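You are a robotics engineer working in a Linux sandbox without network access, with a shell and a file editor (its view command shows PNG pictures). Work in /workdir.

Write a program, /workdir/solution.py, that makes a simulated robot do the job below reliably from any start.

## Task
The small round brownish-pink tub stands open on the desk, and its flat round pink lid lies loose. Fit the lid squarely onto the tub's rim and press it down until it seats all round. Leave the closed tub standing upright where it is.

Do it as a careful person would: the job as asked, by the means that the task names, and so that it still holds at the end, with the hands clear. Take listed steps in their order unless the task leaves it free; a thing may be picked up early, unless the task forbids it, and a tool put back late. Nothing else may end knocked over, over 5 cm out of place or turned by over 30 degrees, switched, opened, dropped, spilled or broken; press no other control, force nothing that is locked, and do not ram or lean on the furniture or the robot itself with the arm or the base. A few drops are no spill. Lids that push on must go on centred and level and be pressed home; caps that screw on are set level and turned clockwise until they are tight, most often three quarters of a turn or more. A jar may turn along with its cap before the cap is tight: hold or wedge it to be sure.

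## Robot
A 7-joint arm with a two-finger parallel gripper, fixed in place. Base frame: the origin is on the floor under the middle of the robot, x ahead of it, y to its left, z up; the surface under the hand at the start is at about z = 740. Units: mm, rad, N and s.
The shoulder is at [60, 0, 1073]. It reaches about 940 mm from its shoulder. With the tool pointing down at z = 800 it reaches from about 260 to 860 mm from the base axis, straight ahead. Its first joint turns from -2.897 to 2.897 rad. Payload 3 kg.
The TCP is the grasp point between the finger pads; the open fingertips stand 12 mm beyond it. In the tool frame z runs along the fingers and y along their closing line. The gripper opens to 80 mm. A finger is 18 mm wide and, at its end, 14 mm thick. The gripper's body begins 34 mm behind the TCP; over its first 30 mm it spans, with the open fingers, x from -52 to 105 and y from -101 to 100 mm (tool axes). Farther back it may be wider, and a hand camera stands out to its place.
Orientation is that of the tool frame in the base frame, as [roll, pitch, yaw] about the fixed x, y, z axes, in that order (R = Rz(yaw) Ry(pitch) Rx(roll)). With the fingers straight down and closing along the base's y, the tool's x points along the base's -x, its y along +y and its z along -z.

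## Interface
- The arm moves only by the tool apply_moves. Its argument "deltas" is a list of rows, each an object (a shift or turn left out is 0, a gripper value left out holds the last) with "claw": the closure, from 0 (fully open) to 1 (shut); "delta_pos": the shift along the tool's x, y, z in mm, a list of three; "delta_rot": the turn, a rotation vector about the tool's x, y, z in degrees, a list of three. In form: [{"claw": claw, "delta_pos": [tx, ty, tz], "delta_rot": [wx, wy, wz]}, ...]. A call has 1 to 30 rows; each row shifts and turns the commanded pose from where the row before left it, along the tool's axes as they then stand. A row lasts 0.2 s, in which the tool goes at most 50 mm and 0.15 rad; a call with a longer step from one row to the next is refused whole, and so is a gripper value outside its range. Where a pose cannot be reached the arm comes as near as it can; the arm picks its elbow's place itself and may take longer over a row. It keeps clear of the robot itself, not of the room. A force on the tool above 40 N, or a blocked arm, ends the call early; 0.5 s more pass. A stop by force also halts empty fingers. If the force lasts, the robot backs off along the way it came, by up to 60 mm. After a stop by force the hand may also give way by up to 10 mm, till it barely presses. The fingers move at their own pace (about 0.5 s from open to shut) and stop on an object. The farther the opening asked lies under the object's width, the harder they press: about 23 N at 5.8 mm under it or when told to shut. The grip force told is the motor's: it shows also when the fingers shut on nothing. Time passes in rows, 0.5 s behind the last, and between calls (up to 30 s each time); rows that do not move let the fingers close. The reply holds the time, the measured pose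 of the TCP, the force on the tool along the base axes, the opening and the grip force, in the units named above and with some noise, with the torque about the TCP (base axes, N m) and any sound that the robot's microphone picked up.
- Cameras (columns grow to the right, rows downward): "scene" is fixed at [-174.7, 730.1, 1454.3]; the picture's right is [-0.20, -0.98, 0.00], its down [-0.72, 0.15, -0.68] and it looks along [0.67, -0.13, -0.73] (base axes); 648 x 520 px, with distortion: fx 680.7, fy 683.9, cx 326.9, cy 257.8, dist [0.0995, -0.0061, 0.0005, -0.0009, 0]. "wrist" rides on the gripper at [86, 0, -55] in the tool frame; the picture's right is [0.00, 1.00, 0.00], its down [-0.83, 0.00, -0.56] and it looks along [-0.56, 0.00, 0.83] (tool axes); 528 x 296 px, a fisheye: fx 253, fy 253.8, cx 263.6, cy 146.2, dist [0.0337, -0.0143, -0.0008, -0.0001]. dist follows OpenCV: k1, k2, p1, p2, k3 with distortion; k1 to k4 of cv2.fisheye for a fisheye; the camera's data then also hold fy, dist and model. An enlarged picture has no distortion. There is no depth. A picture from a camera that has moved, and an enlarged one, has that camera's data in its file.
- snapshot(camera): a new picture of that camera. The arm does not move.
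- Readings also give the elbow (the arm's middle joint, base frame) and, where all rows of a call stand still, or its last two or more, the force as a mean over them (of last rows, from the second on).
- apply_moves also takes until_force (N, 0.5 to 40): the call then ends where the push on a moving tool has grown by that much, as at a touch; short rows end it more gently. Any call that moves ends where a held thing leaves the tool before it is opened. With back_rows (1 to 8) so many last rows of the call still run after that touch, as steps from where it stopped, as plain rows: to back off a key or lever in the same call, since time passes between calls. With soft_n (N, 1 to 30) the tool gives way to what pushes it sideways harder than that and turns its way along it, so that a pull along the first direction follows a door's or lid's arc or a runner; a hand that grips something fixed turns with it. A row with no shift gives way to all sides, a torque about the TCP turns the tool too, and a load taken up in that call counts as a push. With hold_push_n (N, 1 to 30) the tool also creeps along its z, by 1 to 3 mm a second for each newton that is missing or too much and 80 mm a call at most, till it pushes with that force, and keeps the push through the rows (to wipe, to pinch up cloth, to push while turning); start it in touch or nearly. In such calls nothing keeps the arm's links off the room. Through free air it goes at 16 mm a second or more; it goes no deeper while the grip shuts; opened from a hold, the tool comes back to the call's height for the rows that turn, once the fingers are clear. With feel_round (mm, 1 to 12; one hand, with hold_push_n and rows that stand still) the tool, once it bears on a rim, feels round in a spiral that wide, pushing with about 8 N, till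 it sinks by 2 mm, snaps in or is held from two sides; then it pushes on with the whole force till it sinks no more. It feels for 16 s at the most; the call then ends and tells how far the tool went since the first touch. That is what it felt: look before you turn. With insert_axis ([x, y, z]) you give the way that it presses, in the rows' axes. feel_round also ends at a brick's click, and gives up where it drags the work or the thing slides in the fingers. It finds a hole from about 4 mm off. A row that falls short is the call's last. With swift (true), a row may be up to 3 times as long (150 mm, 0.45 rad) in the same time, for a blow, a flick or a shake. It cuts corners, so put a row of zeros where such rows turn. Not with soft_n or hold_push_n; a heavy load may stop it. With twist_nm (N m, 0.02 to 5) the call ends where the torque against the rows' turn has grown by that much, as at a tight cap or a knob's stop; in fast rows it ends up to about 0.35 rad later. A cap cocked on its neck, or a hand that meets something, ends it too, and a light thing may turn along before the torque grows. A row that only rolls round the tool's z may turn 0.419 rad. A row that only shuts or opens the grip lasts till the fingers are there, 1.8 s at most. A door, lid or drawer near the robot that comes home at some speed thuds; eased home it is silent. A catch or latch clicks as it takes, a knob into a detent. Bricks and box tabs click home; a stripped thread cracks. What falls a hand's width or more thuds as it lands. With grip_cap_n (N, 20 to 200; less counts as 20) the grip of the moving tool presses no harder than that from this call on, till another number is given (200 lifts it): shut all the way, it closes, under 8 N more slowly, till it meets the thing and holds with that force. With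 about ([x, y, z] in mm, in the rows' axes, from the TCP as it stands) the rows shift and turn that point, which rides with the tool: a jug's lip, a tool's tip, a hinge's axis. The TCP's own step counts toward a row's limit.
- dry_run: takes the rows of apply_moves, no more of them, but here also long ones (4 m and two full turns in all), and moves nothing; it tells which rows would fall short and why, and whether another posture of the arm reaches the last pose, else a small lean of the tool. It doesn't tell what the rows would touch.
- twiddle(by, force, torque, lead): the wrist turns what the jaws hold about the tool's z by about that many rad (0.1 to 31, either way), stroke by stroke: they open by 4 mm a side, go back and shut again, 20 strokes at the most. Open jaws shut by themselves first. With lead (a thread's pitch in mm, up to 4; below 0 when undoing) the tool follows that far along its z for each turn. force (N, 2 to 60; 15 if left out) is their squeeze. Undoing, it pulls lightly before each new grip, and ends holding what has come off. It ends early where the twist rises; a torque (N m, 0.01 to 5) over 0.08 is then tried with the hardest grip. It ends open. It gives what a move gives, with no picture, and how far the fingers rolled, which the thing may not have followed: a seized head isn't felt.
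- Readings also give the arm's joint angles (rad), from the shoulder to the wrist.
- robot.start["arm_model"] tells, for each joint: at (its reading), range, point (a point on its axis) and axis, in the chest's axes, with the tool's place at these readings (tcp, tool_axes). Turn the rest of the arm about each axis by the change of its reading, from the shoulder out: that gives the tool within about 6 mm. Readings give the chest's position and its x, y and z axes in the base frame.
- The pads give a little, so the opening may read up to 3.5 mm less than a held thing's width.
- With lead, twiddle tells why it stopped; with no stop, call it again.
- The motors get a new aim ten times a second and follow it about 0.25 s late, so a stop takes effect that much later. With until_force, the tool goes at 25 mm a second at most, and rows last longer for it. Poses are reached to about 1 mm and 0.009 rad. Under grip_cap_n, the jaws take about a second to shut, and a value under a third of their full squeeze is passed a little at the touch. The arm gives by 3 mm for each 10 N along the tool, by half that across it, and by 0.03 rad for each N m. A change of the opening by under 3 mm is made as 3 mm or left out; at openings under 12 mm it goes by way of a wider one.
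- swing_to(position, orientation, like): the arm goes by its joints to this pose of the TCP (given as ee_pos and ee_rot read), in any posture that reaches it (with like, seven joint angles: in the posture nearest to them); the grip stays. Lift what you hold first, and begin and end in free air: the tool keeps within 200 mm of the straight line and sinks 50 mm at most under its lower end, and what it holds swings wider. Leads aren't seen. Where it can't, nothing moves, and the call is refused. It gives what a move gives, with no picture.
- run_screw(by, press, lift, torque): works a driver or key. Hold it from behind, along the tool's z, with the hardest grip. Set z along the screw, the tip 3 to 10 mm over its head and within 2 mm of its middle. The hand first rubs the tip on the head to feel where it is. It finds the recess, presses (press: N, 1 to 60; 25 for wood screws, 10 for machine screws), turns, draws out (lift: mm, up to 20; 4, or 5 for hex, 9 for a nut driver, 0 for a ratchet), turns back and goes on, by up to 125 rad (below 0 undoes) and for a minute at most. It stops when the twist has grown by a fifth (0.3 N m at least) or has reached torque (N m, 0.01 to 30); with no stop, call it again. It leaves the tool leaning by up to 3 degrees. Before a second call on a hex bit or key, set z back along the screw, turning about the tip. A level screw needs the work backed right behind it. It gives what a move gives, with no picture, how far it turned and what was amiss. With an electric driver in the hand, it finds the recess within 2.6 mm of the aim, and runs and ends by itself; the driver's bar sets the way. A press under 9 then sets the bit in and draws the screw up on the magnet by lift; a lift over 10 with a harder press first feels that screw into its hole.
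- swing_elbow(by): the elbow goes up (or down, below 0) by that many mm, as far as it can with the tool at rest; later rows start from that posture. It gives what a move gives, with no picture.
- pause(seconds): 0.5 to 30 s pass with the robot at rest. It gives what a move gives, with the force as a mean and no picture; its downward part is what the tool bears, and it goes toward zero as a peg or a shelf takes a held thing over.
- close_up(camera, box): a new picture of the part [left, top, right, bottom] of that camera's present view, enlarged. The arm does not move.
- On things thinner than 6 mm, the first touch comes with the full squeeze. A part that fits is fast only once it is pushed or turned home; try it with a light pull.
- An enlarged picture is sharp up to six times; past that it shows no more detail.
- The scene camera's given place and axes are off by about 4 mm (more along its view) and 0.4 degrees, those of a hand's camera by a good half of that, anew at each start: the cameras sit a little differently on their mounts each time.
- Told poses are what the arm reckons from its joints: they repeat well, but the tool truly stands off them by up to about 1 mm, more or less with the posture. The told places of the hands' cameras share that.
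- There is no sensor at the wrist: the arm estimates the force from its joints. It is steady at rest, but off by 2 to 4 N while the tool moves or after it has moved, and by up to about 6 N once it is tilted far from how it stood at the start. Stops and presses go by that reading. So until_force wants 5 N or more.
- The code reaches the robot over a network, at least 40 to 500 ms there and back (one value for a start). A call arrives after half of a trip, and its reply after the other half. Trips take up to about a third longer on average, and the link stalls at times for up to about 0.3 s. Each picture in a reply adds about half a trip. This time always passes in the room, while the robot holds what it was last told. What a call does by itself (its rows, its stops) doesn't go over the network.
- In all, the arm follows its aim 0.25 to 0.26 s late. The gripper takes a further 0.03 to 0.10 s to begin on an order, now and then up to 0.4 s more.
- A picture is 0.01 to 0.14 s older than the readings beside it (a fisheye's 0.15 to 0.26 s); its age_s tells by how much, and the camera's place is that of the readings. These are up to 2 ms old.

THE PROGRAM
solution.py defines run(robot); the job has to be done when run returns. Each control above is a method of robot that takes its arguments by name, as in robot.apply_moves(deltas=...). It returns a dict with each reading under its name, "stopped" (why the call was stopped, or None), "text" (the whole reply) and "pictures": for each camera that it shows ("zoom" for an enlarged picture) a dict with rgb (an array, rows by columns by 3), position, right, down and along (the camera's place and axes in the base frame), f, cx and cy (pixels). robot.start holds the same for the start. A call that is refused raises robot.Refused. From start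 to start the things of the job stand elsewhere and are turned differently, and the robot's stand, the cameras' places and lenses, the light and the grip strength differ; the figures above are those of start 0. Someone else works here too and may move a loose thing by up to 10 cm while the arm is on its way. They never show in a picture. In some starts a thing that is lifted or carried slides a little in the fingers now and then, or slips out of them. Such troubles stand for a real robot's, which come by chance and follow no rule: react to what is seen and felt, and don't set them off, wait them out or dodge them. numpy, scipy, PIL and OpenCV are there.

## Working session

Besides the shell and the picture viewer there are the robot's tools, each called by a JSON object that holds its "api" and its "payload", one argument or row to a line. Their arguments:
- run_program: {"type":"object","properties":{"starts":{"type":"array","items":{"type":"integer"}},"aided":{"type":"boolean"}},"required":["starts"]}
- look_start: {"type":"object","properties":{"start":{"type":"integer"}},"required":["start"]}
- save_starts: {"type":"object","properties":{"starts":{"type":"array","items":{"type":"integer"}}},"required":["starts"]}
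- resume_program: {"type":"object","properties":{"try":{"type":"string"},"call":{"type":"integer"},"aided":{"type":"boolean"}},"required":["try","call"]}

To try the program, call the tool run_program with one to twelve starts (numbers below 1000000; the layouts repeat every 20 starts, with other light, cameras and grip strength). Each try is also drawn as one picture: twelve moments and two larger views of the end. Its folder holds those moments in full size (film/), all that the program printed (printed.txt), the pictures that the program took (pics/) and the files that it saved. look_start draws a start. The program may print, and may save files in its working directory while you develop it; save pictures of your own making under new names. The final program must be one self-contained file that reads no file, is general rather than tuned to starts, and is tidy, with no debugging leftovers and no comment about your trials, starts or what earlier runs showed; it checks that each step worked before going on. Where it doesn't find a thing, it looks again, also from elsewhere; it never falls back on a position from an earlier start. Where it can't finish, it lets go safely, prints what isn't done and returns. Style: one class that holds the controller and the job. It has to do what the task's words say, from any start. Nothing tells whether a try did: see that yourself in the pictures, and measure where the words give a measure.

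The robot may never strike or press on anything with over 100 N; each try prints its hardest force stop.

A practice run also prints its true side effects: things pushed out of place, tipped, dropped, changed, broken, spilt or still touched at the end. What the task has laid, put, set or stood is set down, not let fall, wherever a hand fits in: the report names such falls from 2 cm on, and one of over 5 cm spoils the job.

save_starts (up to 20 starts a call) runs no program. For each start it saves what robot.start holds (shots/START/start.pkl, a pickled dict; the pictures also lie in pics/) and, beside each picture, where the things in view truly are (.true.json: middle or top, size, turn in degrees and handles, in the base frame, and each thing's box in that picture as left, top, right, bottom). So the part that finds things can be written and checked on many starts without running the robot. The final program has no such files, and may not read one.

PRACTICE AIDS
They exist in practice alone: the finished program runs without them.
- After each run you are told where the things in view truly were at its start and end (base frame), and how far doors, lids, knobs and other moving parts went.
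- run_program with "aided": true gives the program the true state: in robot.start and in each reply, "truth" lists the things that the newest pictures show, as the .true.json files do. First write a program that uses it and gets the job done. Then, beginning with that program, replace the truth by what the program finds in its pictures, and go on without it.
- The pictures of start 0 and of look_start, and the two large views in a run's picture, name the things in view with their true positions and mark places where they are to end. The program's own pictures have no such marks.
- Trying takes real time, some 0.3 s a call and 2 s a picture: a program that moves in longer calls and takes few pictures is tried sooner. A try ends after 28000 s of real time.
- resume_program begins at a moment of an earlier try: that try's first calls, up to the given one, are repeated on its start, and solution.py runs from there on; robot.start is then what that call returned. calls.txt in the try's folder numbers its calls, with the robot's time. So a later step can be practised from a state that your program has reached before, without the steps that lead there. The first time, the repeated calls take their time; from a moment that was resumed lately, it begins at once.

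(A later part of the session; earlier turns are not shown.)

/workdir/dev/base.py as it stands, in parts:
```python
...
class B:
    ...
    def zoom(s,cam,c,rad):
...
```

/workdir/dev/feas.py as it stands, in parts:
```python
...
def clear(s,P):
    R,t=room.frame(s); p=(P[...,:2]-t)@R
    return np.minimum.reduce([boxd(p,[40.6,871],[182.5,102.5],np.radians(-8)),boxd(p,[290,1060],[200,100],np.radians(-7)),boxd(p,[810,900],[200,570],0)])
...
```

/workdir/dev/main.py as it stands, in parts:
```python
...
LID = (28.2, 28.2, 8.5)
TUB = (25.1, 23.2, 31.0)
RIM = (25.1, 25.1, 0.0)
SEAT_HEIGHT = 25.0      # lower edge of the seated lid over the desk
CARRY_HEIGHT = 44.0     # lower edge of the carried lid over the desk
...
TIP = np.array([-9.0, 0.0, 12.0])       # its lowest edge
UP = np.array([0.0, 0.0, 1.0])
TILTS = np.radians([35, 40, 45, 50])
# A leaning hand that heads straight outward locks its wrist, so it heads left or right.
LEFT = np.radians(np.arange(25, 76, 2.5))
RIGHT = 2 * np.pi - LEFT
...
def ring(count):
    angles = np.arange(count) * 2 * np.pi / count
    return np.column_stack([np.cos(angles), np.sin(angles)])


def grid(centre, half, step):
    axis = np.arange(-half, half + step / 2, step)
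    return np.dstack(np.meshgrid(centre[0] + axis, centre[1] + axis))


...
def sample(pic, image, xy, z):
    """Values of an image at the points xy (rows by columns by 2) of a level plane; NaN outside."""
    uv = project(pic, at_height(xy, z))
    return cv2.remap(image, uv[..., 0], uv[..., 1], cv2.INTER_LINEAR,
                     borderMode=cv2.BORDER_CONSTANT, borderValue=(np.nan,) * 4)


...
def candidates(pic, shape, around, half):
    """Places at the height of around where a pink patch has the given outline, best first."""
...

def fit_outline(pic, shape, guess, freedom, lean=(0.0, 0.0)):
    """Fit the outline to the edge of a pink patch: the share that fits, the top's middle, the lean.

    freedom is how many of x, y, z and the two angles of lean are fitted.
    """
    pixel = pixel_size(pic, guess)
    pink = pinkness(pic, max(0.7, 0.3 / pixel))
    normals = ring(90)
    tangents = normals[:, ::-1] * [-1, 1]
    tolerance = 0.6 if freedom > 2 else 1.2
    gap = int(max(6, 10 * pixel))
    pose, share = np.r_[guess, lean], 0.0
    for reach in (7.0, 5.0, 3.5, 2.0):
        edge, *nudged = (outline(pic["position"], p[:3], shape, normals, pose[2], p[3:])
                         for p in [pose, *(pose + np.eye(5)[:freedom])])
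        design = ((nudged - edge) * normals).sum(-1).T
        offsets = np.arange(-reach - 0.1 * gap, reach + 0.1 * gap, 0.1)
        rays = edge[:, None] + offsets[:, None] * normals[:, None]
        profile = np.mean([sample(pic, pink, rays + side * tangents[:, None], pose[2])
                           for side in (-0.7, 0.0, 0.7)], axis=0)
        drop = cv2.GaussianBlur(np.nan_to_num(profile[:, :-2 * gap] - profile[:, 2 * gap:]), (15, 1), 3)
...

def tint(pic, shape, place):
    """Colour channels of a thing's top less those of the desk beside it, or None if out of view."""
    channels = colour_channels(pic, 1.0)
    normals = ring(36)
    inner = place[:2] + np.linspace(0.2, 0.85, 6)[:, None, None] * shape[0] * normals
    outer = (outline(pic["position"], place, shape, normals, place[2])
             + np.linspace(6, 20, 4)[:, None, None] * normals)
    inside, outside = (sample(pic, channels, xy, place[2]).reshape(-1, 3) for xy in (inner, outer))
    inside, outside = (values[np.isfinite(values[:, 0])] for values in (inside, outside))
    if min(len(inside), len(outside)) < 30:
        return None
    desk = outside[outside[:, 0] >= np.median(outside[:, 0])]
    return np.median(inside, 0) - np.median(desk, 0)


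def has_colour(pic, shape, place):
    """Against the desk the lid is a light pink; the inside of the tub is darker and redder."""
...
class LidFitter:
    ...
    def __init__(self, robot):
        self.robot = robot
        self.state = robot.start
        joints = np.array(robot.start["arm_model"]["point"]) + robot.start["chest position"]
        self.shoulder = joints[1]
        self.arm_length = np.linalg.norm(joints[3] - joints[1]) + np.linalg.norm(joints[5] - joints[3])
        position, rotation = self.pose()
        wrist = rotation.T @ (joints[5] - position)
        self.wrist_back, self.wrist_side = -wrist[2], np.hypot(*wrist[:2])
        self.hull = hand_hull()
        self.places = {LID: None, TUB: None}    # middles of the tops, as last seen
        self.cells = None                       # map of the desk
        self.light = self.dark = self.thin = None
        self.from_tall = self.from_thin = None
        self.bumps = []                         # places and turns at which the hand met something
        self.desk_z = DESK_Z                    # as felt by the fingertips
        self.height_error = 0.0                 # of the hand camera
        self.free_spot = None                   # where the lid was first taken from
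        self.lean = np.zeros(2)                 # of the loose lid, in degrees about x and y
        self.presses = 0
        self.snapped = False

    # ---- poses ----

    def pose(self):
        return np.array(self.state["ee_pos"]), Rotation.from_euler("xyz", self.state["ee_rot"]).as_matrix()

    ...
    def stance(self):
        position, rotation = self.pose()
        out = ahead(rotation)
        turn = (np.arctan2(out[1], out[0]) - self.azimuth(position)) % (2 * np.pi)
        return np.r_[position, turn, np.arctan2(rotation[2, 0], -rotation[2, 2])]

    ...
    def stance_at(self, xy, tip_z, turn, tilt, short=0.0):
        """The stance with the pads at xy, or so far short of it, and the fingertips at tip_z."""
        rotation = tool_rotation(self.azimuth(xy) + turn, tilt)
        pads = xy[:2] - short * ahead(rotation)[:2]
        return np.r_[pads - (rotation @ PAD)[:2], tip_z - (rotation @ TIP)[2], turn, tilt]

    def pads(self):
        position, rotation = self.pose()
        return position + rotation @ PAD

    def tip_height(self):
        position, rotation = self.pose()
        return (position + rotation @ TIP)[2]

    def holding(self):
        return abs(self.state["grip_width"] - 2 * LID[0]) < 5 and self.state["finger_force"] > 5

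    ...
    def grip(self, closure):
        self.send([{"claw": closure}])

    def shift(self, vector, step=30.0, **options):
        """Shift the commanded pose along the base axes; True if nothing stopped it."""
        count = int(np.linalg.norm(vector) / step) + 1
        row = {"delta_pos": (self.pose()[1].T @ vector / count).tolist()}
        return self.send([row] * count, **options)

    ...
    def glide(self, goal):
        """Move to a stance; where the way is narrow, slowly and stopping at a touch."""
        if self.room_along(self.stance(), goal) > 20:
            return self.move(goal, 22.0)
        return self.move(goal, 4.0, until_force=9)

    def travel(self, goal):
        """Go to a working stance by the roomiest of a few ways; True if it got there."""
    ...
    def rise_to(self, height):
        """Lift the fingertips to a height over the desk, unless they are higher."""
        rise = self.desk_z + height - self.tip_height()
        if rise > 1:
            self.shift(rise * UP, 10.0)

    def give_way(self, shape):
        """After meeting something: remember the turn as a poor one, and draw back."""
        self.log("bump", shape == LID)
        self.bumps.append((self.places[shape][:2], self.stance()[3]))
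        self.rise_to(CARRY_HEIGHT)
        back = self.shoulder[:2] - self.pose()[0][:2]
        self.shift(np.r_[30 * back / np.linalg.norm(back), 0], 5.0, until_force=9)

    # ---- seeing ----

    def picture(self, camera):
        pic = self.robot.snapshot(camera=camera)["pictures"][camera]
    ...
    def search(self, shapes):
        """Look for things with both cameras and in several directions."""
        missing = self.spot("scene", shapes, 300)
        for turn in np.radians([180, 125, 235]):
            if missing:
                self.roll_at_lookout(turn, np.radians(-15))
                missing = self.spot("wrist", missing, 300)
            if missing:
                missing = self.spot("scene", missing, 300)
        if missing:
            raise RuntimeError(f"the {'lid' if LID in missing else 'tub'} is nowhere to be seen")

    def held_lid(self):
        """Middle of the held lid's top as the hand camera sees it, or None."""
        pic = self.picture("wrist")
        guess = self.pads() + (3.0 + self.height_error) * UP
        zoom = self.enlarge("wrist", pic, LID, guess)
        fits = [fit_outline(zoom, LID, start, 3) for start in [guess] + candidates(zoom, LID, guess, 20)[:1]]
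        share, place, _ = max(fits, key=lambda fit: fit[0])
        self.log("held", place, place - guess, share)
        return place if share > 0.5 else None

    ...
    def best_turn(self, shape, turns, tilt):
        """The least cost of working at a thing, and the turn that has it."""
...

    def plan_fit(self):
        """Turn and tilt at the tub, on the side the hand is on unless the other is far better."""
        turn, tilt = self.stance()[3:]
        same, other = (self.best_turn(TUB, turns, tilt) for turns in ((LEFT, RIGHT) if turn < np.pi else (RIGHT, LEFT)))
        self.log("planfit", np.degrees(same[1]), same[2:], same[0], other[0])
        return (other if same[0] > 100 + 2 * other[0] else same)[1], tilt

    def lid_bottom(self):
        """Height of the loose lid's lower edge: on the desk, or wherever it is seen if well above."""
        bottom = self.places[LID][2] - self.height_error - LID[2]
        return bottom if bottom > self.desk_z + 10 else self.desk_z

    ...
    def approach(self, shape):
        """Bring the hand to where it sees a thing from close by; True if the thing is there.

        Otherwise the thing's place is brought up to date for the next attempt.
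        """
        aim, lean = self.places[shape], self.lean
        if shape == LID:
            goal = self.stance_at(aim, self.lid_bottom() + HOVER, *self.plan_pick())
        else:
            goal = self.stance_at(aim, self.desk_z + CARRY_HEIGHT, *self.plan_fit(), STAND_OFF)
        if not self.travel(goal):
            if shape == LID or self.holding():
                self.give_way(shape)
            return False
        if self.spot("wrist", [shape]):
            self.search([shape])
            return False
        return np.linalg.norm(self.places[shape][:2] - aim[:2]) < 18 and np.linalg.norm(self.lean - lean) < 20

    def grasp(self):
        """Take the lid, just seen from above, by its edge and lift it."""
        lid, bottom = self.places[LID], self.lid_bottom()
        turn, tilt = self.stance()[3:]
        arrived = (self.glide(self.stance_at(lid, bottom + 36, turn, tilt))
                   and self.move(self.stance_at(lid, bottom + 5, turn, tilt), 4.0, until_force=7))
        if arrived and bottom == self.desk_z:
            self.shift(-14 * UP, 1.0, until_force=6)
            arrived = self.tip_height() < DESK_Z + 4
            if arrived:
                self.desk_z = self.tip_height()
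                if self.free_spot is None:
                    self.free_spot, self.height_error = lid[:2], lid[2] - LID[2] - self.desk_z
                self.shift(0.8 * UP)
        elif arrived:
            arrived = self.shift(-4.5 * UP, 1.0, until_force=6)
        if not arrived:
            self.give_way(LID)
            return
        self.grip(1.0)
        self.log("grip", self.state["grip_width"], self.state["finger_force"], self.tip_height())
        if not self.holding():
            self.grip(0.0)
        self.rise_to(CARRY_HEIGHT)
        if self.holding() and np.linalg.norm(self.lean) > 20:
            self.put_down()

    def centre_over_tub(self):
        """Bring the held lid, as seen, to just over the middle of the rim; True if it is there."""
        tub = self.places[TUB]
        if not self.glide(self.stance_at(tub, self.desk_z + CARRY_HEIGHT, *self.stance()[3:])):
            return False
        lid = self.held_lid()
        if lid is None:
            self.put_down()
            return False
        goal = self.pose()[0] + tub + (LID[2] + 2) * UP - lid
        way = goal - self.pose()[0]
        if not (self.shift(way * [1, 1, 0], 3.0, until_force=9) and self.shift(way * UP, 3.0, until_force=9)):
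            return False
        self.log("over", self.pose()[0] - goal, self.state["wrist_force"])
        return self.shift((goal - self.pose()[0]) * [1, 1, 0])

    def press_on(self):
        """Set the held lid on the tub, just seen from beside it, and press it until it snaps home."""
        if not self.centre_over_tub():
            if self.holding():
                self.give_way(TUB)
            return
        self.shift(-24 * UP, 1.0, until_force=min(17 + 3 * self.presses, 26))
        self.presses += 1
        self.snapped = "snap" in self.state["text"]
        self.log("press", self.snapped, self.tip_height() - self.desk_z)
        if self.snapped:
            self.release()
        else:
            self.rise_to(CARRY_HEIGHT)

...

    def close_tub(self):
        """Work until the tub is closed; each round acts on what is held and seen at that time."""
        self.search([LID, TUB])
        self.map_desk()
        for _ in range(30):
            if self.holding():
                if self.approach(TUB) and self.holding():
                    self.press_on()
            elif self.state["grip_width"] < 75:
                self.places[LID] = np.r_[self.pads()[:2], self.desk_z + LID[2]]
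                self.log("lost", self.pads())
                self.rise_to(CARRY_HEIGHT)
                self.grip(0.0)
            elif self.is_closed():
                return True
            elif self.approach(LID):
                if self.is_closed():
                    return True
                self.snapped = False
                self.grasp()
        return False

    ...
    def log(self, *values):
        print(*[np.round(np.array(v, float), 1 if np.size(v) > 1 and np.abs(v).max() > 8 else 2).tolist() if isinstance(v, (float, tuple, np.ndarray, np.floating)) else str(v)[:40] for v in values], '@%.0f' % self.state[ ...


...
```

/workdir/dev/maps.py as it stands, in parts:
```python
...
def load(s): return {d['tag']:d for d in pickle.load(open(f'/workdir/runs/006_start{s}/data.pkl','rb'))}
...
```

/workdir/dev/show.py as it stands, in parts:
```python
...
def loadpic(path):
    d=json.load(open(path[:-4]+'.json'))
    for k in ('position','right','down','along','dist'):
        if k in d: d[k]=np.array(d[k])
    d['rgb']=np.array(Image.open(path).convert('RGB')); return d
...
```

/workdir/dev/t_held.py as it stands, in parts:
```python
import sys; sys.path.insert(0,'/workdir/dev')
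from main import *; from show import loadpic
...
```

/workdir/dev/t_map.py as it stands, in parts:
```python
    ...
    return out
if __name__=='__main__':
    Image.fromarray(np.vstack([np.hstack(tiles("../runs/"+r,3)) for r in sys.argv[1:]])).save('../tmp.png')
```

View /workdir/tmp.png

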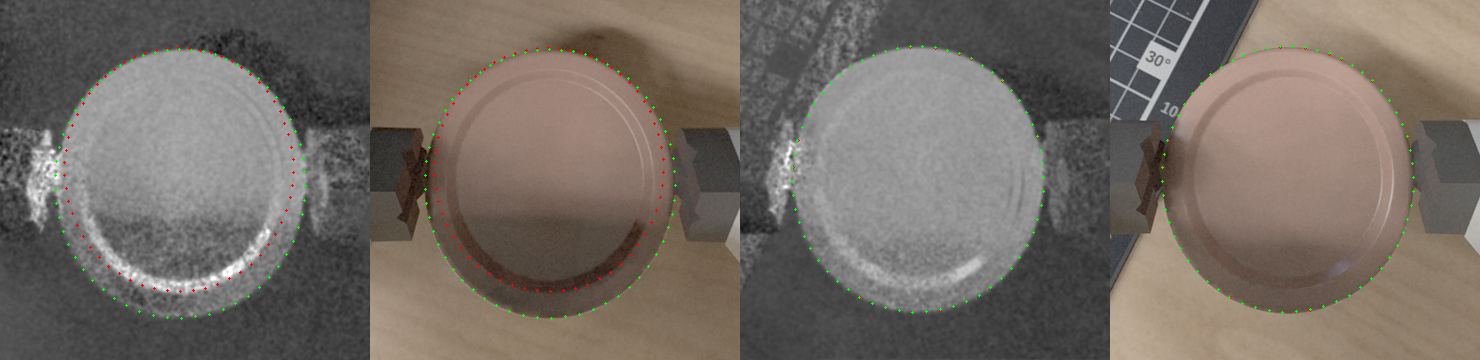

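```bash
cd /workdir; cat > dev/mkset.py <<'E'
import sys,glob,pickle; sys.path.insert(0,'/workdir/dev')
from main import *; from show import loadpic
from multiprocessing import Pool
import os
def one(p):
    z=loadpic(p)
    if z['position'][2]>1000 or z['along'][2]>-0.8: return None
    r,c=z['rgb'].shape[:2]
    ray=z['along']+z['right']*(c/2-z['cx'])/z['f']+z['down']*(r/2-z['cy'])/z['f']
    best=(0,)
    for shape,cs,tops in ((LID,LID,(747,772,791)),(RIM,TUB,(769,))):
        for top in tops:
            g=z['position']+ray*(top-z['position'][2])/ray[2]
            if np.linalg.norm(g-z['position'])>230: continue
            for g2 in [g]+candidates(z,cs,g,20)[:1]:
                for st in (g2,fit_outline(z,shape,g2,2)[1]):
                    sh,pl,_=fit_outline(z,shape,st,3)
                    if abs(pl[2]-top)<7 and has_colour(z,cs,pl) and sh>best[0]: best=(sh,pl,shape,p)
    return best if best[0]>0.55 else None
if __name__=='__main__':
    cv2.setNumThreads(1)
    ps=[p for r in sys.argv[1:] for p in sorted(glob.glob('/workdir/runs/%s_*/pics/*zoom.png'%r))]
    with Pool(os.cpu_count()) as P: S=[s for s in P.map(one,ps) if s]
    pickle.dump(S,open('/workdir/dev/set.pkl','wb')); print(len(ps),len(S),sum(s[2]==LID for s in S))
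E
nproc; time OMP_NUM_THREADS=1 python dev/mkset.py 006 007 008 010 013
cat > dev/t_strat.py <<'E'
import sys,pickle,os; sys.path.insert(0,'/workdir/dev')
import main; from main import *; from show import loadpic
from multiprocessing import Pool
src=open('/workdir/dev/main.py').read(); a=src.index('def fit_outline'); b=src.index('def tint'); base=src[a:b]
V={'now':base,
 'xyfirst':base.replace("for reach in (7.0, 5.0, 3.5, 2.0):","for reach, freedom in ((7.0,2),(3.5,freedom),(2.5,freedom),(2.0,freedom)):"),
 'cap.2':base.replace("    normals = ring(90)","    if shape==LID: pink=np.minimum(pink,np.percentile(pink,25)+0.2)\n    normals = ring(90)"),
 'cap.25':base.replace("    normals = ring(90)","    if shape==LID: pink=np.minimum(pink,np.percentile(pink,25)+0.25)\n    normals = ring(90)"),
 'cap75':base.replace("    normals = ring(90)","    if shape==LID: pink=np.minimum(pink,np.percentile(pink,85))\n    normals = ring(90)"),
}
F={}
for k,v in V.items():
    d=dict(vars(main)); exec(v,d); F[k]=d['fit_outline']
def one(s):
    sh,pl,shape,p=s; z=loadpic(p); rng=np.random.default_rng(1); out=[]
    for _ in range(4):
        g=pl+rng.uniform(-1,1,3)*[2.5,2.5,5]
        out.append([np.r_[(r:=f(z,shape,g,3))[0],r[1]-pl] for f in F.values()])
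    return out
if __name__=='__main__':
    cv2.setNumThreads(1); S=pickle.load(open('/workdir/dev/set.pkl','rb'))
    with Pool(os.cpu_count()) as P: R=np.array(P.map(one,S))
    for shape in (LID,RIM):
        m=np.array([s[2]==shape for s in S])
        for i,k in enumerate(F):
            r=R[m][:,:,i].reshape(-1,4); bad=(np.linalg.norm(r[:,1:3],axis=1)>1)|(abs(r[:,3])>3)
            print(shape==LID,k,len(r),'bad',bad.sum(),'share p5 %.2f mean %.2f'%(np.percentile(r[:,0],5),r[:,0].mean()),'dz %.2f'%np.median(r[:,3]),sorted({S[j][3][14:].replace('/pics','')[:-9] for j in np.flatnonzero(m)[np.flatnonzero(bad)//4]})[:6])
E
time OMP_NUM_THREADS=1 python dev/t_strat.py
```

```text
2
158 79 53
True now 212 bad 0 share p5 0.91 mean 0.98 dz 0.00 []
True xyfirst 212 bad 0 share p5 0.91 mean 0.98 dz 0.00 []
True cap.2 212 bad 0 share p5 0.88 mean 0.98 dz 0.14 []
True cap.25 212 bad 0 share p5 0.91 mean 0.98 dz 0.00 []
True cap75 212 bad 0 share p5 0.88 mean 0.98 dz 0.14 []
False now 104 bad 0 share p5 0.83 mean 0.97 dz 0.00 []
False xyfirst 104 bad 0 share p5 0.83 mean 0.97 dz -0.00 []
False cap.2 104 bad 0 share p5 0.83 mean 0.97 dz 0.00 []
False cap.25 104 bad 0 share p5 0.83 mean 0.97 dz 0.00 []
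False cap75 104 bad 0 share p5 0.83 mean 0.97 dz 0.00 []
real	0m22.105s
user	0m33.104s
sys	0m7.099s

real	0m15.342s
user	0m25.088s
sys	0m4.553s
```

```bash
cd /workdir; python - <<'E'
import pickle,sys; sys.path.insert(0,'dev')
from main import *
S=pickle.load(open('dev/set.pkl','rb'))
print([(round(s[0],2),s[3][14:]) for s in S if s[0]<0.85 or '116' in s[3]])
S=[s for s in S if not ('116' in s[3] and s[3][-12:-9] in('031','047'))]
S+= [(1,np.array([861.4,366.0,792.5]),LID,'/workdir/runs/013_start116/pics/031_zoom.png'),(1,np.array([860.7,365.3,792.4]),LID,'/workdir/runs/013_start116/pics/047_zoom.png')]*3
pickle.dump(S,open('dev/set.pkl','wb'))
E
OMP_NUM_THREADS=1 python dev/t_strat.py | grep True
```

```text
[(0.84, '008_start41/pics/026_zoom.png'), (0.83, '008_start58/pics/038_zoom.png'), (1.0, '013_start116/pics/016_zoom.png'), (1.0, '013_start116/pics/027_zoom.png'), (0.98, '013_start116/pics/043_zoom.png'), (1.0, '013_start116/pics/059_zoom.png'), (0.83, '013_start118/pics/024_zoom.png')]
True now 236 bad 24 share p5 0.52 mean 0.94 dz 0.00 ['013_start116/031', '013_start116/047']
True xyfirst 236 bad 6 share p5 0.90 mean 0.97 dz 0.00 ['013_start116/031', '013_start116/047']
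True cap.2 236 bad 0 share p5 0.91 mean 0.98 dz 0.13 []
True cap.25 236 bad 18 share p5 0.51 mean 0.94 dz 0.00 ['013_start116/031', '013_start116/047']
True cap75 236 bad 0 share p5 0.89 mean 0.97 dz 0.14 []
```

```bash
cd /workdir; python - <<'E'
s=open('dev/t_strat.py').read()
a=s.index(" 'xyfirst'"); b=s.index("}\nF=")
s=s[:a]+''' **{'in%d'%q:base.replace("    normals = ring(90)","    if shape==LID: pink=np.minimum(pink,np.nanpercentile(sample(pic,pink,grid(guess,19,2),guess[2]),%d))\\n    normals = ring(90)"%q) for q in (10,25,50)},
'''+s[b:]
open('dev/t_strat.py','w').write(s)
E
OMP_NUM_THREADS=1 python dev/t_strat.py | grep True
```

```text
True now 236 bad 24 share p5 0.52 mean 0.94 dz 0.00 ['013_start116/031', '013_start116/047']
True in10 236 bad 0 share p5 0.84 mean 0.97 dz 0.22 []
True in25 236 bad 0 share p5 0.88 mean 0.97 dz 0.13 []
True in50 236 bad 0 share p5 0.91 mean 0.98 dz 0.07 []
```

```bash
cd /workdir; python - <<'E'
s=open('dev/main.py').read()
def rep(a,b):
    global s
    assert s.count(a)==1,(s.count(a),a)
    s=s.replace(a,b)
def cut(a,b,new):
    global s
    i=s.index(a); j=s.index(b,i); s=s[:i]+new+s[j:]
rep('''    normals = ring(90)
''','''    if shape == LID:    # in shade its groove is pinker than the rest and would pass for the edge
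        pink = np.minimum(pink, np.nanmedian(sample(pic, pink, grid(guess, 19, 2), guess[2])))
    normals = ring(90)
''')
rep('''        """After meeting something: remember the turn as a poor one, and draw back."""''','''        """After meeting something: remember the turn as a poor one, draw back and begin afresh."""''')
rep('''5.0, until_force=9)

    # ---- seeing''','''5.0, until_force=9)
        if self.holding():
            self.put_down()

    # ---- seeing''')
rep('''        """Look for things with both cameras and in several directions."""
        missing = self.spot("scene", shapes, 300)
''','''        """Look for things with both cameras and, the hand being empty, in several directions."""
        missing = self.spot("scene", shapes, 300)
        if missing and self.holding():
            self.put_down()
''')
rep("        return place if share > 0.5 else None","        return place if share > 0.55 and abs(place[2] - guess[2]) < 8 else None")
cut("    def plan_fit(self)","    def lid_bottom",'''    def plan_carry(self, shape):
        """Turn and tilt for the held lid at a thing's place: the hand keeps its side and its tilt."""
        turn, tilt = self.stance()[3:]
        self.log("planfit", self.best_turn(shape, LEFT if turn < np.pi else RIGHT, tilt))
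        return self.best_turn(shape, LEFT if turn < np.pi else RIGHT, tilt)[1], tilt

''')
rep("*self.plan_fit()","*self.plan_carry(TUB)")
rep('''        turn, tilt = self.stance()[3:]
        arrived = (''','''        turn, tilt = self.stance()[3:]
        self.snapped = self.snapped and bottom > self.desk_z
        arrived = (''')
rep('''        """Take the lid, just seen from above, by its edge and lift it."""''','''        """Take the lid, just seen from above, by its edge; True if it is held."""''')
rep('''            self.give_way(LID)
            return
''','''            self.give_way(LID)
            return False
''')
rep('''        if not self.holding():
            self.grip(0.0)
        self.rise_to(CARRY_HEIGHT)
        if self.holding() and np.linalg.norm(self.lean) > 20:
            self.put_down()
''','''        if not self.holding():
            self.grip(0.0)
            self.rise_to(CARRY_HEIGHT)
        return self.holding()

    def lift(self):
        """Lift the held lid; one that was taken aslant is laid flat, to be taken again."""
        self.rise_to(CARRY_HEIGHT)
        if self.holding() and np.linalg.norm(self.lean) > 20:
            self.put_down()
''')
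cut("    def press_on(self)","    def close_tub",'''    def press(self):
        """Press the held lid down, a little harder each time; let go if it has snapped home."""
        self.shift(-29.5 * UP, 1.0, until_force=min(17 + 2 * self.presses, 25))
        self.presses += 1
        self.snapped = self.snapped or "snap" in self.state["text"]
        self.log("press", self.snapped, self.tip_height() - self.desk_z)
        if self.snapped:
            self.release()
        else:
            self.rise_to(CARRY_HEIGHT)

    def release(self):
        """Open the fingers and lift them clear."""
        self.grip(0.0)
        self.places[LID] = np.r_[self.pads()[:2], self.tip_height() + LID[2] + self.height_error]
        self.shift(40 * UP, 10.0)

    def put_down(self):
        """Set the held lid back where it was first taken from, clear of the tub; there it lies level."""
        tub = self.places[TUB][:2]
        away = self.free_spot - tub
        spot = tub + away * max(1.0, 75 / np.linalg.norm(away))
        self.places[LID], self.lean = np.r_[spot, self.desk_z + LID[2]], np.zeros(2)
        self.rise_to(CARRY_HEIGHT + 4)
        self.travel(self.stance_at(spot, self.tip_height(), *self.plan_carry(LID)))
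        self.shift(-(CARRY_HEIGHT + 10) * UP, 2.0, until_force=6)
        self.release()

    def is_closed(self):
        """The lid has snapped home and is seen level, at its seated height on the tub."""
        if not self.snapped or self.spot("wrist", [LID]):
            return False
        proud = self.places[LID][2] - self.places[TUB][2] - (SEAT_HEIGHT + LID[2] - TUB[2])
        self.log("closed?", proud, self.places[LID] - self.places[TUB])
        return abs(proud) < 4 and np.linalg.norm(self.lean) < 5

''')
rep('''                if self.approach(TUB) and self.holding():
                    self.press_on()
''','''                if self.approach(TUB) and self.holding() and self.centre_over_tub():
                    self.press()
''')
rep('''                self.snapped = False
                self.grasp()
''','''                if self.grasp():
                    if self.snapped:    # lifting the lid would lift the tub with it
                        self.press()
                    else:
                        self.lift()
''')
cut("    def centre_over_tub","    def press(self",'''    def centre_over_tub(self):
        """Bring the held lid, as seen, to just over the middle of the rim; True if it is there."""
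        tub = self.places[TUB]
        arrived = self.glide(self.stance_at(tub, self.desk_z + CARRY_HEIGHT, *self.stance()[3:]))
        if arrived and self.holding():
            lid = self.held_lid()
            if lid is None:
                self.put_down()
                return False
            way = tub + (LID[2] + 2) * UP - lid
            goal = self.pose()[0] + way
            arrived = (self.shift(way * LEVEL, 3.0, until_force=9) and self.shift(way * UP, 3.0, until_force=9)
                       and self.shift((goal - self.pose()[0]) * LEVEL))
            self.log("over", self.pose()[0] - goal, self.state["wrist_force"])
        if self.holding() and not arrived:
            self.give_way(TUB)
        return arrived and self.holding()

''')
rep("UP = np.array([0.0, 0.0, 1.0])\n","UP = np.array([0.0, 0.0, 1.0])\nLEVEL = np.array([1.0, 1.0, 0.0])\n")
open('dev/main.py','w').write(s)
E
cp dev/main.py solution.py; python -c "import solution"
```

```text
(no output)
```

{"api": "run_program", "payload": {
  "starts": [138,136,100,104,105,106,107]
}}

```text
start 138: the program ran to its end; ended at 42 s after 32 calls; force stops 0; side effects: none; picture: runs/015_start138/film.png
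truly, at the start (base frame, mm): small tub middle [181.0, 789.0, 756.0], turned -4.0 degrees; cleaning dish middle [570.0, 90.0, 758.0], turned 0.0 degrees; lid middle [730.0, 90.0, 883.0], turned -90.0 degrees; alcohol bottle middle [730.0, 90.0, 814.0], turned -90.0 degrees; spares box middle [700.0, 510.0, 830.0], turned -90.0 degrees
truly, at the end (base frame, mm): small tub middle [182.0, 788.0, 756.0], turned -3.0 degrees; lid middle [182.0, 788.0, 770.0], turned 22.0 degrees; wire nippers middle [346.0, 694.0, 746.0], turned 0.0 degrees; wire nippers handle middle [367.0, 682.0, 746.0], turned to -0.0 degrees (shut 0.0, open 32.0); case screw middle [336.0, 769.0, 743.0], turned 0.0 degrees; right mouse button middle [-15.0, 801.0, 766.0], slid to -0.0 (shut 0.0, open 1.0); wireless mouse middle [-29.0, 775.0, 761.0], turned -1.0 degrees; scroll wheel middle [-29.0, 806.0, 767.0], turned to -0.0 degrees (shut 0.0, open 360.0); bottom front fan rotor middle [142.0, 922.0, 869.0], turned to -0.0 degrees (shut 0.0, open 360.0); left mouse button middle [-43.0, 802.0, 766.0], slid to -0.0 (shut 0.0, open 1.0); work mat middle [-75.0, 814.0, 741.0], turned 0.0 degrees; glass side door middle [-28.0, 866.0, 1027.0], turned to -0.0 degrees (shut 0.0, open 110.0); small pliers middle [396.0, 899.0, 747.0], turned 0.0 degrees; small pliers handle middle [429.0, 891.0, 754.0], turned to 0.0 degrees (shut 0.0, open 32.0); combination pliers middle [449.0, 894.0, 746.0], turned 0.0 degrees; computer tower middle [-10.0, 967.0, 969.0], turned -8.0 degrees
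truly, parts that move: wire nippers handle turns from 0 (shut) to 32 (open) degrees: -0 at the start, -0 to -0 on the way, -0 at the end; glass side door turns from 0 (shut) to 110 (open) degrees: -0 at the start, -0 to -0 on the way, -0 at the end; right mouse button slides from 0 (shut) to 1 (open) mm: -0 at the start, -0 to -0 on the way, -0 at the end; scroll wheel turns from 0 (shut) to 360 (open) degrees: -0 at the start, -0 to -0 on the way, -0 at the end; bottom front fan rotor turns from 0 (shut) to 360 (open) degrees: -0 at the start, -0 to -0 on the way, -0 at the end; left mouse button slides from 0 (shut) to 1 (open) mm: -0 at the start, -0 to -0 on the way, -0 at the end; small pliers handle turns from 0 (shut) to 32 (open) degrees: 0 at the start, 0 to 0 on the way, 0 at the end; combination pliers handle turns from 0 (shut) to 32 (open) degrees: 0 at the start, 0 to 0 on the way, 0 at the end
The lid is seated on the tub.

start 136: the program ran to its end; ended at 51 s after 34 calls; force stops 0; side effects: none; picture: runs/015_start136/film.png
truly, at the start (base frame, mm): small tub middle [863.0, 364.0, 756.0], turned -67.0 degrees; glass side door middle [627.0, 526.0, 1027.0], turned to -0.0 degrees (shut 0.0, open 110.0); wireless mouse middle [563.0, 462.0, 761.0], turned -46.0 degrees; left mouse button middle [572.0, 491.0, 766.0], slid to -0.0 (shut 0.0, open 1.0); right mouse button middle [592.0, 471.0, 766.0], slid to -0.0 (shut 0.0, open 1.0); work mat middle [557.0, 523.0, 741.0], turned -45.0 degrees; computer power button middle [747.0, 434.0, 1198.0], slid to -0.0 (shut 0.0, open 2.0)
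truly, at the end (base frame, mm): small tub middle [863.0, 364.0, 756.0], turned -67.0 degrees; lid middle [863.0, 364.0, 770.0], turned -38.0 degrees; wire nippers middle [771.0, 140.0, 746.0], turned -45.0 degrees; wire nippers handle middle [777.0, 117.0, 746.0], turned to -0.0 degrees (shut 0.0, open 32.0); small pliers middle [951.0, 249.0, 747.0], turned -45.0 degrees; right mouse button middle [592.0, 471.0, 766.0], slid to -0.0 (shut 0.0, open 1.0); scroll wheel middle [585.0, 484.0, 767.0], turned to -0.0 degrees (shut 0.0, open 360.0); small pliers handle middle [968.0, 221.0, 754.0], turned to 0.0 degrees (shut 0.0, open 32.0); wireless mouse middle [563.0, 462.0, 761.0], turned -46.0 degrees; combination pliers middle [985.0, 209.0, 746.0], turned -45.0 degrees; left mouse button middle [572.0, 491.0, 766.0], slid to -0.0 (shut 0.0, open 1.0); long-handled pliers handle middle [998.0, 278.0, 745.0], turned to 0.0 degrees (shut 0.0, open 32.0); combination pliers handle middle [984.0, 177.0, 746.0], turned to 0.0 degrees (shut 0.0, open 32.0); long-handled pliers middle [1029.0, 315.0, 745.0], turned -45.0 degrees; front panel plug middle [1033.0, 391.0, 820.0], turned -52.0 degrees; glass side door middle [627.0, 526.0, 1027.0], turned to -0.0 degrees (shut 0.0, open 110.0)
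truly, parts that move: glass side door turns from 0 (shut) to 110 (open) degrees: -0 at the start, -0 to -0 on the way, -0 at the end; left mouse button slides from 0 (shut) to 1 (open) mm: -0 at the start, -0 to -0 on the way, -0 at the end; right mouse button slides from 0 (shut) to 1 (open) mm: -0 at the start, -0 to -0 on the way, -0 at the end; computer power button slides from 0 (shut) to 2 (open) mm: -0 at the start, -0 to -0 on the way, -0 at the end; wire nippers handle turns from 0 (shut) to 32 (open) degrees: -0 at the start, -0 to -0 on the way, -0 at the end; reset button slides from 0 (shut) to 2 (open) mm: -0 at the start, -0 to -0 on the way, -0 at the end; small pliers handle turns from 0 (shut) to 32 (open) degrees: 0 at the start, 0 to 0 on the way, 0 at the end; combination pliers handle turns from 0 (shut) to 32 (open) degrees: 0 at the start, 0 to 0 on the way, 0 at the end
The lid is seated on the tub.

start 100: the program ran to its end; ended at 42 s after 32 calls; force stops 0; side effects: none; picture: runs/015_start100/film.png
truly, at the start (base frame, mm): small tub middle [339.0, 817.0, 756.0], turned 81.0 degrees; cleaning dish middle [620.0, 90.0, 758.0], turned 0.0 degrees; spares box middle [750.0, 510.0, 830.0], turned -90.0 degrees; lid middle [780.0, 90.0, 883.0], turned -90.0 degrees; alcohol bottle middle [780.0, 90.0, 814.0], turned -90.0 degrees; wire nippers handle middle [417.0, 682.0, 746.0], turned to -0.0 degrees (shut 0.0, open 32.0); wire nippers middle [396.0, 694.0, 746.0], turned 0.0 degrees
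truly, at the end (base frame, mm): small tub middle [340.0, 818.0, 756.0], turned 81.0 degrees; wire nippers middle [396.0, 694.0, 746.0], turned 0.0 degrees; lid middle [340.0, 818.0, 770.0], turned -5.0 degrees; case screw middle [386.0, 769.0, 743.0], turned 0.0 degrees; wire nippers handle middle [417.0, 682.0, 746.0], turned to -0.0 degrees (shut 0.0, open 32.0); bottom front fan rotor middle [192.0, 922.0, 869.0], turned to -0.0 degrees (shut 0.0, open 360.0); small pliers middle [446.0, 899.0, 747.0], turned 0.0 degrees; middle front fan rotor middle [192.0, 923.0, 988.0], turned to -0.0 degrees (shut 0.0, open 360.0); small pliers handle middle [479.0, 891.0, 754.0], turned to 0.0 degrees (shut 0.0, open 32.0); combination pliers middle [499.0, 894.0, 746.0], turned 0.0 degrees; right mouse button middle [35.0, 801.0, 766.0], slid to -0.0 (shut 0.0, open 1.0); long screwdriver middle [549.0, 902.0, 753.0], turned -175.0 degrees; combination pliers handle middle [521.0, 871.0, 746.0], turned to 0.0 degrees (shut 0.0, open 32.0); wireless mouse middle [21.0, 775.0, 761.0], turned -1.0 degrees; scroll wheel middle [21.0, 806.0, 767.0], turned to -0.0 degrees (shut 0.0, open 360.0); long-handled pliers handle middle [460.0, 952.0, 745.0], turned to 0.0 degrees (shut 0.0, open 32.0)
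truly, parts that move: wire nippers handle turns from 0 (shut) to 32 (open) degrees: -0 at the start, -0 to -0 on the way, -0 at the end; glass side door turns from 0 (shut) to 110 (open) degrees: -0 at the start, -0 to -0 on the way, -0 at the end; middle front fan rotor turns from 0 (shut) to 360 (open) degrees: -0 at the start, -0 to -0 on the way, -0 at the end; bottom front fan rotor turns from 0 (shut) to 360 (open) degrees: -0 at the start, -0 to -0 on the way, -0 at the end; right mouse button slides from 0 (shut) to 1 (open) mm: -0 at the start, -0 to -0 on the way, -0 at the end; small pliers handle turns from 0 (shut) to 32 (open) degrees: 0 at the start, 0 to 0 on the way, 0 at the end; combination pliers handle turns from 0 (shut) to 32 (open) degrees: 0 at the start, 0 to 0 on the way, 0 at the end; long-handled pliers handle turns from 0 (shut) to 32 (open) degrees: 0 at the start, 0 to 0 on the way, 0 at the end
The lid is seated on the tub.

start 104: the program ran to its end; ended at 70 s after 53 calls; force stops 0; side effects: pc is still touched; picture: runs/015_start104/film.png
truly, at the start (base frame, mm): small tub middle [781.0, 352.0, 756.0], turned -139.0 degrees; glass side door middle [521.0, 491.0, 1027.0], turned to -0.0 degrees (shut 0.0, open 110.0); wireless mouse middle [456.0, 427.0, 761.0], turned -46.0 degrees; right mouse button middle [486.0, 436.0, 766.0], slid to -0.0 (shut 0.0, open 1.0); lid middle [601.0, 191.0, 745.0], turned -45.0 degrees; scroll wheel middle [478.0, 449.0, 767.0], turned to -0.0 degrees (shut 0.0, open 360.0); left mouse button middle [466.0, 456.0, 766.0], slid to -0.0 (shut 0.0, open 1.0); computer power button middle [641.0, 399.0, 1198.0], slid to -0.0 (shut 0.0, open 2.0); cooler fan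 rotor middle [601.0, 548.0, 1071.0], turned to 0.0 degrees (shut 0.0, open 360.0); work mat middle [451.0, 487.0, 741.0], turned -45.0 degrees; computer tower middle [606.0, 550.0, 969.0], turned -53.0 degrees; wire nippers middle [665.0, 105.0, 746.0], turned -45.0 degrees; wire nippers handle middle [671.0, 82.0, 746.0], turned to -0.0 degrees (shut 0.0, open 32.0); case screw middle [711.0, 166.0, 743.0], turned -45.0 degrees
truly, at the end (base frame, mm): small tub middle [781.0, 353.0, 756.0], turned -139.0 degrees; lid middle [781.0, 353.0, 770.0], turned -24.0 degrees; front panel plug middle [926.0, 356.0, 820.0], turned -52.0 degrees; small pliers middle [845.0, 214.0, 747.0], turned -45.0 degrees; long-handled pliers middle [922.0, 280.0, 745.0], turned -45.0 degrees; long-handled pliers handle middle [892.0, 243.0, 745.0], turned to 0.0 degrees (shut 0.0, open 32.0); front panel lead middle [926.0, 356.0, 943.0]; small pliers handle middle [862.0, 186.0, 754.0], turned to 0.0 degrees (shut 0.0, open 32.0); case screw middle [711.0, 166.0, 743.0], turned -45.0 degrees; combination pliers middle [879.0, 174.0, 746.0], turned -45.0 degrees; combination pliers handle middle [878.0, 142.0, 746.0], turned to 0.0 degrees (shut 0.0, open 32.0); empty computer case middle [913.0, 476.0, 949.0], turned -52.0 degrees; tape roll middle [1008.0, 236.0, 746.0], turned -45.0 degrees; wire nippers middle [665.0, 105.0, 746.0], turned -45.0 degrees; long screwdriver middle [920.0, 144.0, 753.0], turned 140.0 degrees; wire nippers handle middle [671.0, 82.0, 746.0], turned to -0.0 degrees (shut 0.0, open 32.0)
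truly, parts that move: glass side door turns from 0 (shut) to 110 (open) degrees: -0 at the start, -0 to -0 on the way, -0 at the end; right mouse button slides from 0 (shut) to 1 (open) mm: -0 at the start, -0 to -0 on the way, -0 at the end; scroll wheel turns from 0 (shut) to 360 (open) degrees: -0 at the start, -0 to -0 on the way, -0 at the end; left mouse button slides from 0 (shut) to 1 (open) mm: -0 at the start, -0 to -0 on the way, -0 at the end; computer power button slides from 0 (shut) to 2 (open) mm: -0 at the start, -0 to -0 on the way, -0 at the end; cooler fan rotor turns from 0 (shut) to 360 (open) degrees: 0 at the start, 0 to 0 on the way, 0 at the end; wire nippers handle turns from 0 (shut) to 32 (open) degrees: -0 at the start, -0 to -0 on the way, -0 at the end; small pliers handle turns from 0 (shut) to 32 (open) degrees: 0 at the start, 0 to 0 on the way, 0 at the end
The lid is seated on the tub.

start 105: the program ran to its end; ended at 44 s after 32 calls; force stops 0; side effects: none; picture: runs/015_start105/film.png
truly, at the start (base frame, mm): small tub middle [310.0, 734.0, 756.0], turned 124.0 degrees; lid middle [290.0, 610.0, 745.0], turned 0.0 degrees; wireless mouse middle [21.0, 675.0, 761.0], turned -1.0 degrees; wire nippers handle middle [417.0, 582.0, 746.0], turned to -0.0 degrees (shut 0.0, open 32.0); wire nippers middle [396.0, 594.0, 746.0], turned 0.0 degrees; glass side door middle [22.0, 766.0, 1027.0], turned to -0.0 degrees (shut 0.0, open 110.0); right mouse button middle [35.0, 701.0, 766.0], slid to -0.0 (shut 0.0, open 1.0); scroll wheel middle [21.0, 706.0, 767.0], turned to -0.0 degrees (shut 0.0, open 360.0); left mouse button middle [7.0, 702.0, 766.0], slid to -0.0 (shut 0.0, open 1.0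)
truly, at the end (base frame, mm): small tub middle [310.0, 734.0, 756.0], turned 124.0 degrees; lid middle [310.0, 734.0, 770.0], turned 15.0 degrees; case screw middle [386.0, 669.0, 743.0], turned 0.0 degrees; wire nippers middle [396.0, 594.0, 746.0], turned 0.0 degrees; wire nippers handle middle [417.0, 582.0, 746.0], turned to -0.0 degrees (shut 0.0, open 32.0); right mouse button middle [35.0, 701.0, 766.0], slid to -0.0 (shut 0.0, open 1.0); small pliers middle [446.0, 799.0, 747.0], turned 0.0 degrees; wireless mouse middle [21.0, 675.0, 761.0], turned -1.0 degrees; scroll wheel middle [21.0, 706.0, 767.0], turned to -0.0 degrees (shut 0.0, open 360.0); small pliers handle middle [479.0, 791.0, 754.0], turned to 0.0 degrees (shut 0.0, open 32.0); left mouse button middle [7.0, 702.0, 766.0], slid to -0.0 (shut 0.0, open 1.0); combination pliers middle [499.0, 794.0, 746.0], turned 0.0 degrees; combination pliers handle middle [521.0, 771.0, 746.0], turned to 0.0 degrees (shut 0.0, open 32.0); long screwdriver middle [549.0, 802.0, 753.0], turned -175.0 degrees; long-handled pliers handle middle [460.0, 852.0, 745.0], turned to 0.0 degrees (shut 0.0, open 32.0); work mat middle [-25.0, 714.0, 741.0], turned 0.0 degrees
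truly, parts that move: wire nippers handle turns from 0 (shut) to 32 (open) degrees: -0 at the start, -0 to -0 on the way, -0 at the end; glass side door turns from 0 (shut) to 110 (open) degrees: -0 at the start, -0 to -0 on the way, -0 at the end; right mouse button slides from 0 (shut) to 1 (open) mm: -0 at the start, -0 to -0 on the way, -0 at the end; scroll wheel turns from 0 (shut) to 360 (open) degrees: -0 at the start, -0 to -0 on the way, -0 at the end; left mouse button slides from 0 (shut) to 1 (open) mm: -0 at the start, -0 to -0 on the way, -0 at the end; small pliers handle turns from 0 (shut) to 32 (open) degrees: 0 at the start, 0 to 0 on the way, 0 at the end; combination pliers handle turns from 0 (shut) to 32 (open) degrees: 0 at the start, 0 to 0 on the way, 0 at the end; long-handled pliers handle turns from 0 (shut) to 32 (open) degrees: 0 at the start, 0 to 0 on the way, 0 at the end
The lid is seated on the tub.

start 106: the program ran to its end; ended at 69 s after 35 calls; force stops 0; side effects: none; picture: runs/015_start106/film.png
truly, at the start (base frame, mm): small tub middle [762.0, 419.0, 756.0], turned 109.0 degrees; glass side door middle [592.0, 632.0, 1027.0], turned to -0.0 degrees (shut 0.0, open 110.0); wireless mouse middle [527.0, 568.0, 761.0], turned -46.0 degrees; left mouse button middle [536.0, 597.0, 766.0], slid to -0.0 (shut 0.0, open 1.0); scroll wheel middle [549.0, 590.0, 767.0], turned to -0.0 degrees (shut 0.0, open 360.0); right mouse button middle [556.0, 577.0, 766.0], slid to -0.0 (shut 0.0, open 1.0); work mat middle [522.0, 629.0, 741.0], turned -45.0 degrees
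truly, at the end (base frame, mm): small tub middle [764.0, 418.0, 756.0], turned 108.0 degrees; lid middle [764.0, 418.0, 770.0], turned -71.0 degrees; case screw middle [781.0, 307.0, 743.0], turned -45.0 degrees; wire nippers middle [736.0, 246.0, 746.0], turned -45.0 degrees; wire nippers handle middle [742.0, 223.0, 746.0], turned to -0.0 degrees (shut 0.0, open 32.0); right mouse button middle [556.0, 577.0, 766.0], slid to -0.0 (shut 0.0, open 1.0); wireless mouse middle [527.0, 568.0, 761.0], turned -46.0 degrees; small pliers middle [916.0, 355.0, 747.0], turned -45.0 degrees; scroll wheel middle [549.0, 590.0, 767.0], turned to -0.0 degrees (shut 0.0, open 360.0); left mouse button middle [536.0, 597.0, 766.0], slid to -0.0 (shut 0.0, open 1.0); small pliers handle middle [933.0, 327.0, 754.0], turned to 0.0 degrees (shut 0.0, open 32.0); combination pliers middle [950.0, 315.0, 746.0], turned -45.0 degrees; combination pliers handle middle [949.0, 283.0, 746.0], turned to 0.0 degrees (shut 0.0, open 32.0); work mat middle [522.0, 629.0, 741.0], turned -45.0 degrees; long screwdriver middle [991.0, 285.0, 753.0], turned 140.0 degrees; long-handled pliers handle middle [963.0, 384.0, 745.0], turned to 0.0 degrees (shut 0.0, open 32.0)
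truly, parts that move: glass side door turns from 0 (shut) to 110 (open) degrees: -0 at the start, -0 to -0 on the way, -0 at the end; left mouse button slides from 0 (shut) to 1 (open) mm: -0 at the start, -0 to -0 on the way, -0 at the end; scroll wheel turns from 0 (shut) to 360 (open) degrees: -0 at the start, -0 to -0 on the way, -0 at the end; right mouse button slides from 0 (shut) to 1 (open) mm: -0 at the start, -0 to -0 on the way, -0 at the end; wire nippers handle turns from 0 (shut) to 32 (open) degrees: -0 at the start, -0 to -0 on the way, -0 at the end; computer power button slides from 0 (shut) to 2 (open) mm: -0 at the start, -0 to -0 on the way, -0 at the end; reset button slides from 0 (shut) to 2 (open) mm: -0 at the start, -0 to -0 on the way, -0 at the end; small pliers handle turns from 0 (shut) to 32 (open) degrees: 0 at the start, 0 to 0 on the way, 0 at the end
The lid is seated on the tub.

start 107: the program ran to its end; ended at 42 s after 32 calls; force stops 0; side effects: none; picture: runs/015_start107/film.png
truly, at the start (base frame, mm): small tub middle [275.0, 688.0, 756.0], turned 163.0 degrees; wireless mouse middle [21.0, 675.0, 761.0], turned -1.0 degrees; left mouse button middle [7.0, 702.0, 766.0], slid to -0.0 (shut 0.0, open 1.0); scroll wheel middle [21.0, 706.0, 767.0], turned to -0.0 degrees (shut 0.0, open 360.0); right mouse button middle [35.0, 701.0, 766.0], slid to -0.0 (shut 0.0, open 1.0); glass side door middle [22.0, 766.0, 1027.0], turned to -0.0 degrees (shut 0.0, open 110.0); work mat middle [-25.0, 714.0, 741.0], turned 0.0 degrees; lid middle [290.0, 610.0, 745.0], turned 0.0 degrees
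truly, at the end (base frame, mm): small tub middle [275.0, 690.0, 756.0], turned 163.0 degrees; lid middle [275.0, 690.0, 770.0], turned -2.0 degrees; wire nippers middle [396.0, 594.0, 746.0], turned 0.0 degrees; wire nippers handle middle [417.0, 582.0, 746.0], turned to -0.0 degrees (shut 0.0, open 32.0); case screw middle [386.0, 669.0, 743.0], turned 0.0 degrees; right mouse button middle [35.0, 701.0, 766.0], slid to -0.0 (shut 0.0, open 1.0); wireless mouse middle [21.0, 675.0, 761.0], turned -1.0 degrees; scroll wheel middle [21.0, 706.0, 767.0], turned to -0.0 degrees (shut 0.0, open 360.0); left mouse button middle [7.0, 702.0, 766.0], slid to -0.0 (shut 0.0, open 1.0); small pliers middle [446.0, 799.0, 747.0], turned 0.0 degrees; work mat middle [-25.0, 714.0, 741.0], turned 0.0 degrees; glass side door middle [22.0, 766.0, 1027.0], turned to -0.0 degrees (shut 0.0, open 110.0); small pliers handle middle [479.0, 791.0, 754.0], turned to 0.0 degrees (shut 0.0, open 32.0); combination pliers middle [499.0, 794.0, 746.0], turned 0.0 degrees; combination pliers handle middle [521.0, 771.0, 746.0], turned to 0.0 degrees (shut 0.0, open 32.0); long screwdriver middle [549.0, 802.0, 753.0], turned -175.0 degrees
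truly, parts that move: left mouse button slides from 0 (shut) to 1 (open) mm: -0 at the start, -0 to -0 on the way, -0 at the end; scroll wheel turns from 0 (shut) to 360 (open) degrees: -0 at the start, -0 to -0 on the way, -0 at the end; right mouse button slides from 0 (shut) to 1 (open) mm: -0 at the start, -0 to -0 on the way, -0 at the end; glass side door turns from 0 (shut) to 110 (open) degrees: -0 at the start, -0 to -0 on the way, -0 at the end; wire nippers handle turns from 0 (shut) to 32 (open) degrees: -0 at the start, -0 to -0 on the way, -0 at the end; bottom front fan rotor turns from 0 (shut) to 360 (open) degrees: -0 at the start, -0 to -0 on the way, -0 at the end; small pliers handle turns from 0 (shut) to 32 (open) degrees: 0 at the start, 0 to 0 on the way, 0 at the end; combination pliers handle turns from 0 (shut) to 32 (open) degrees: 0 at the start, 0 to 0 on the way, 0 at the end
The lid is seated on the tub.
```

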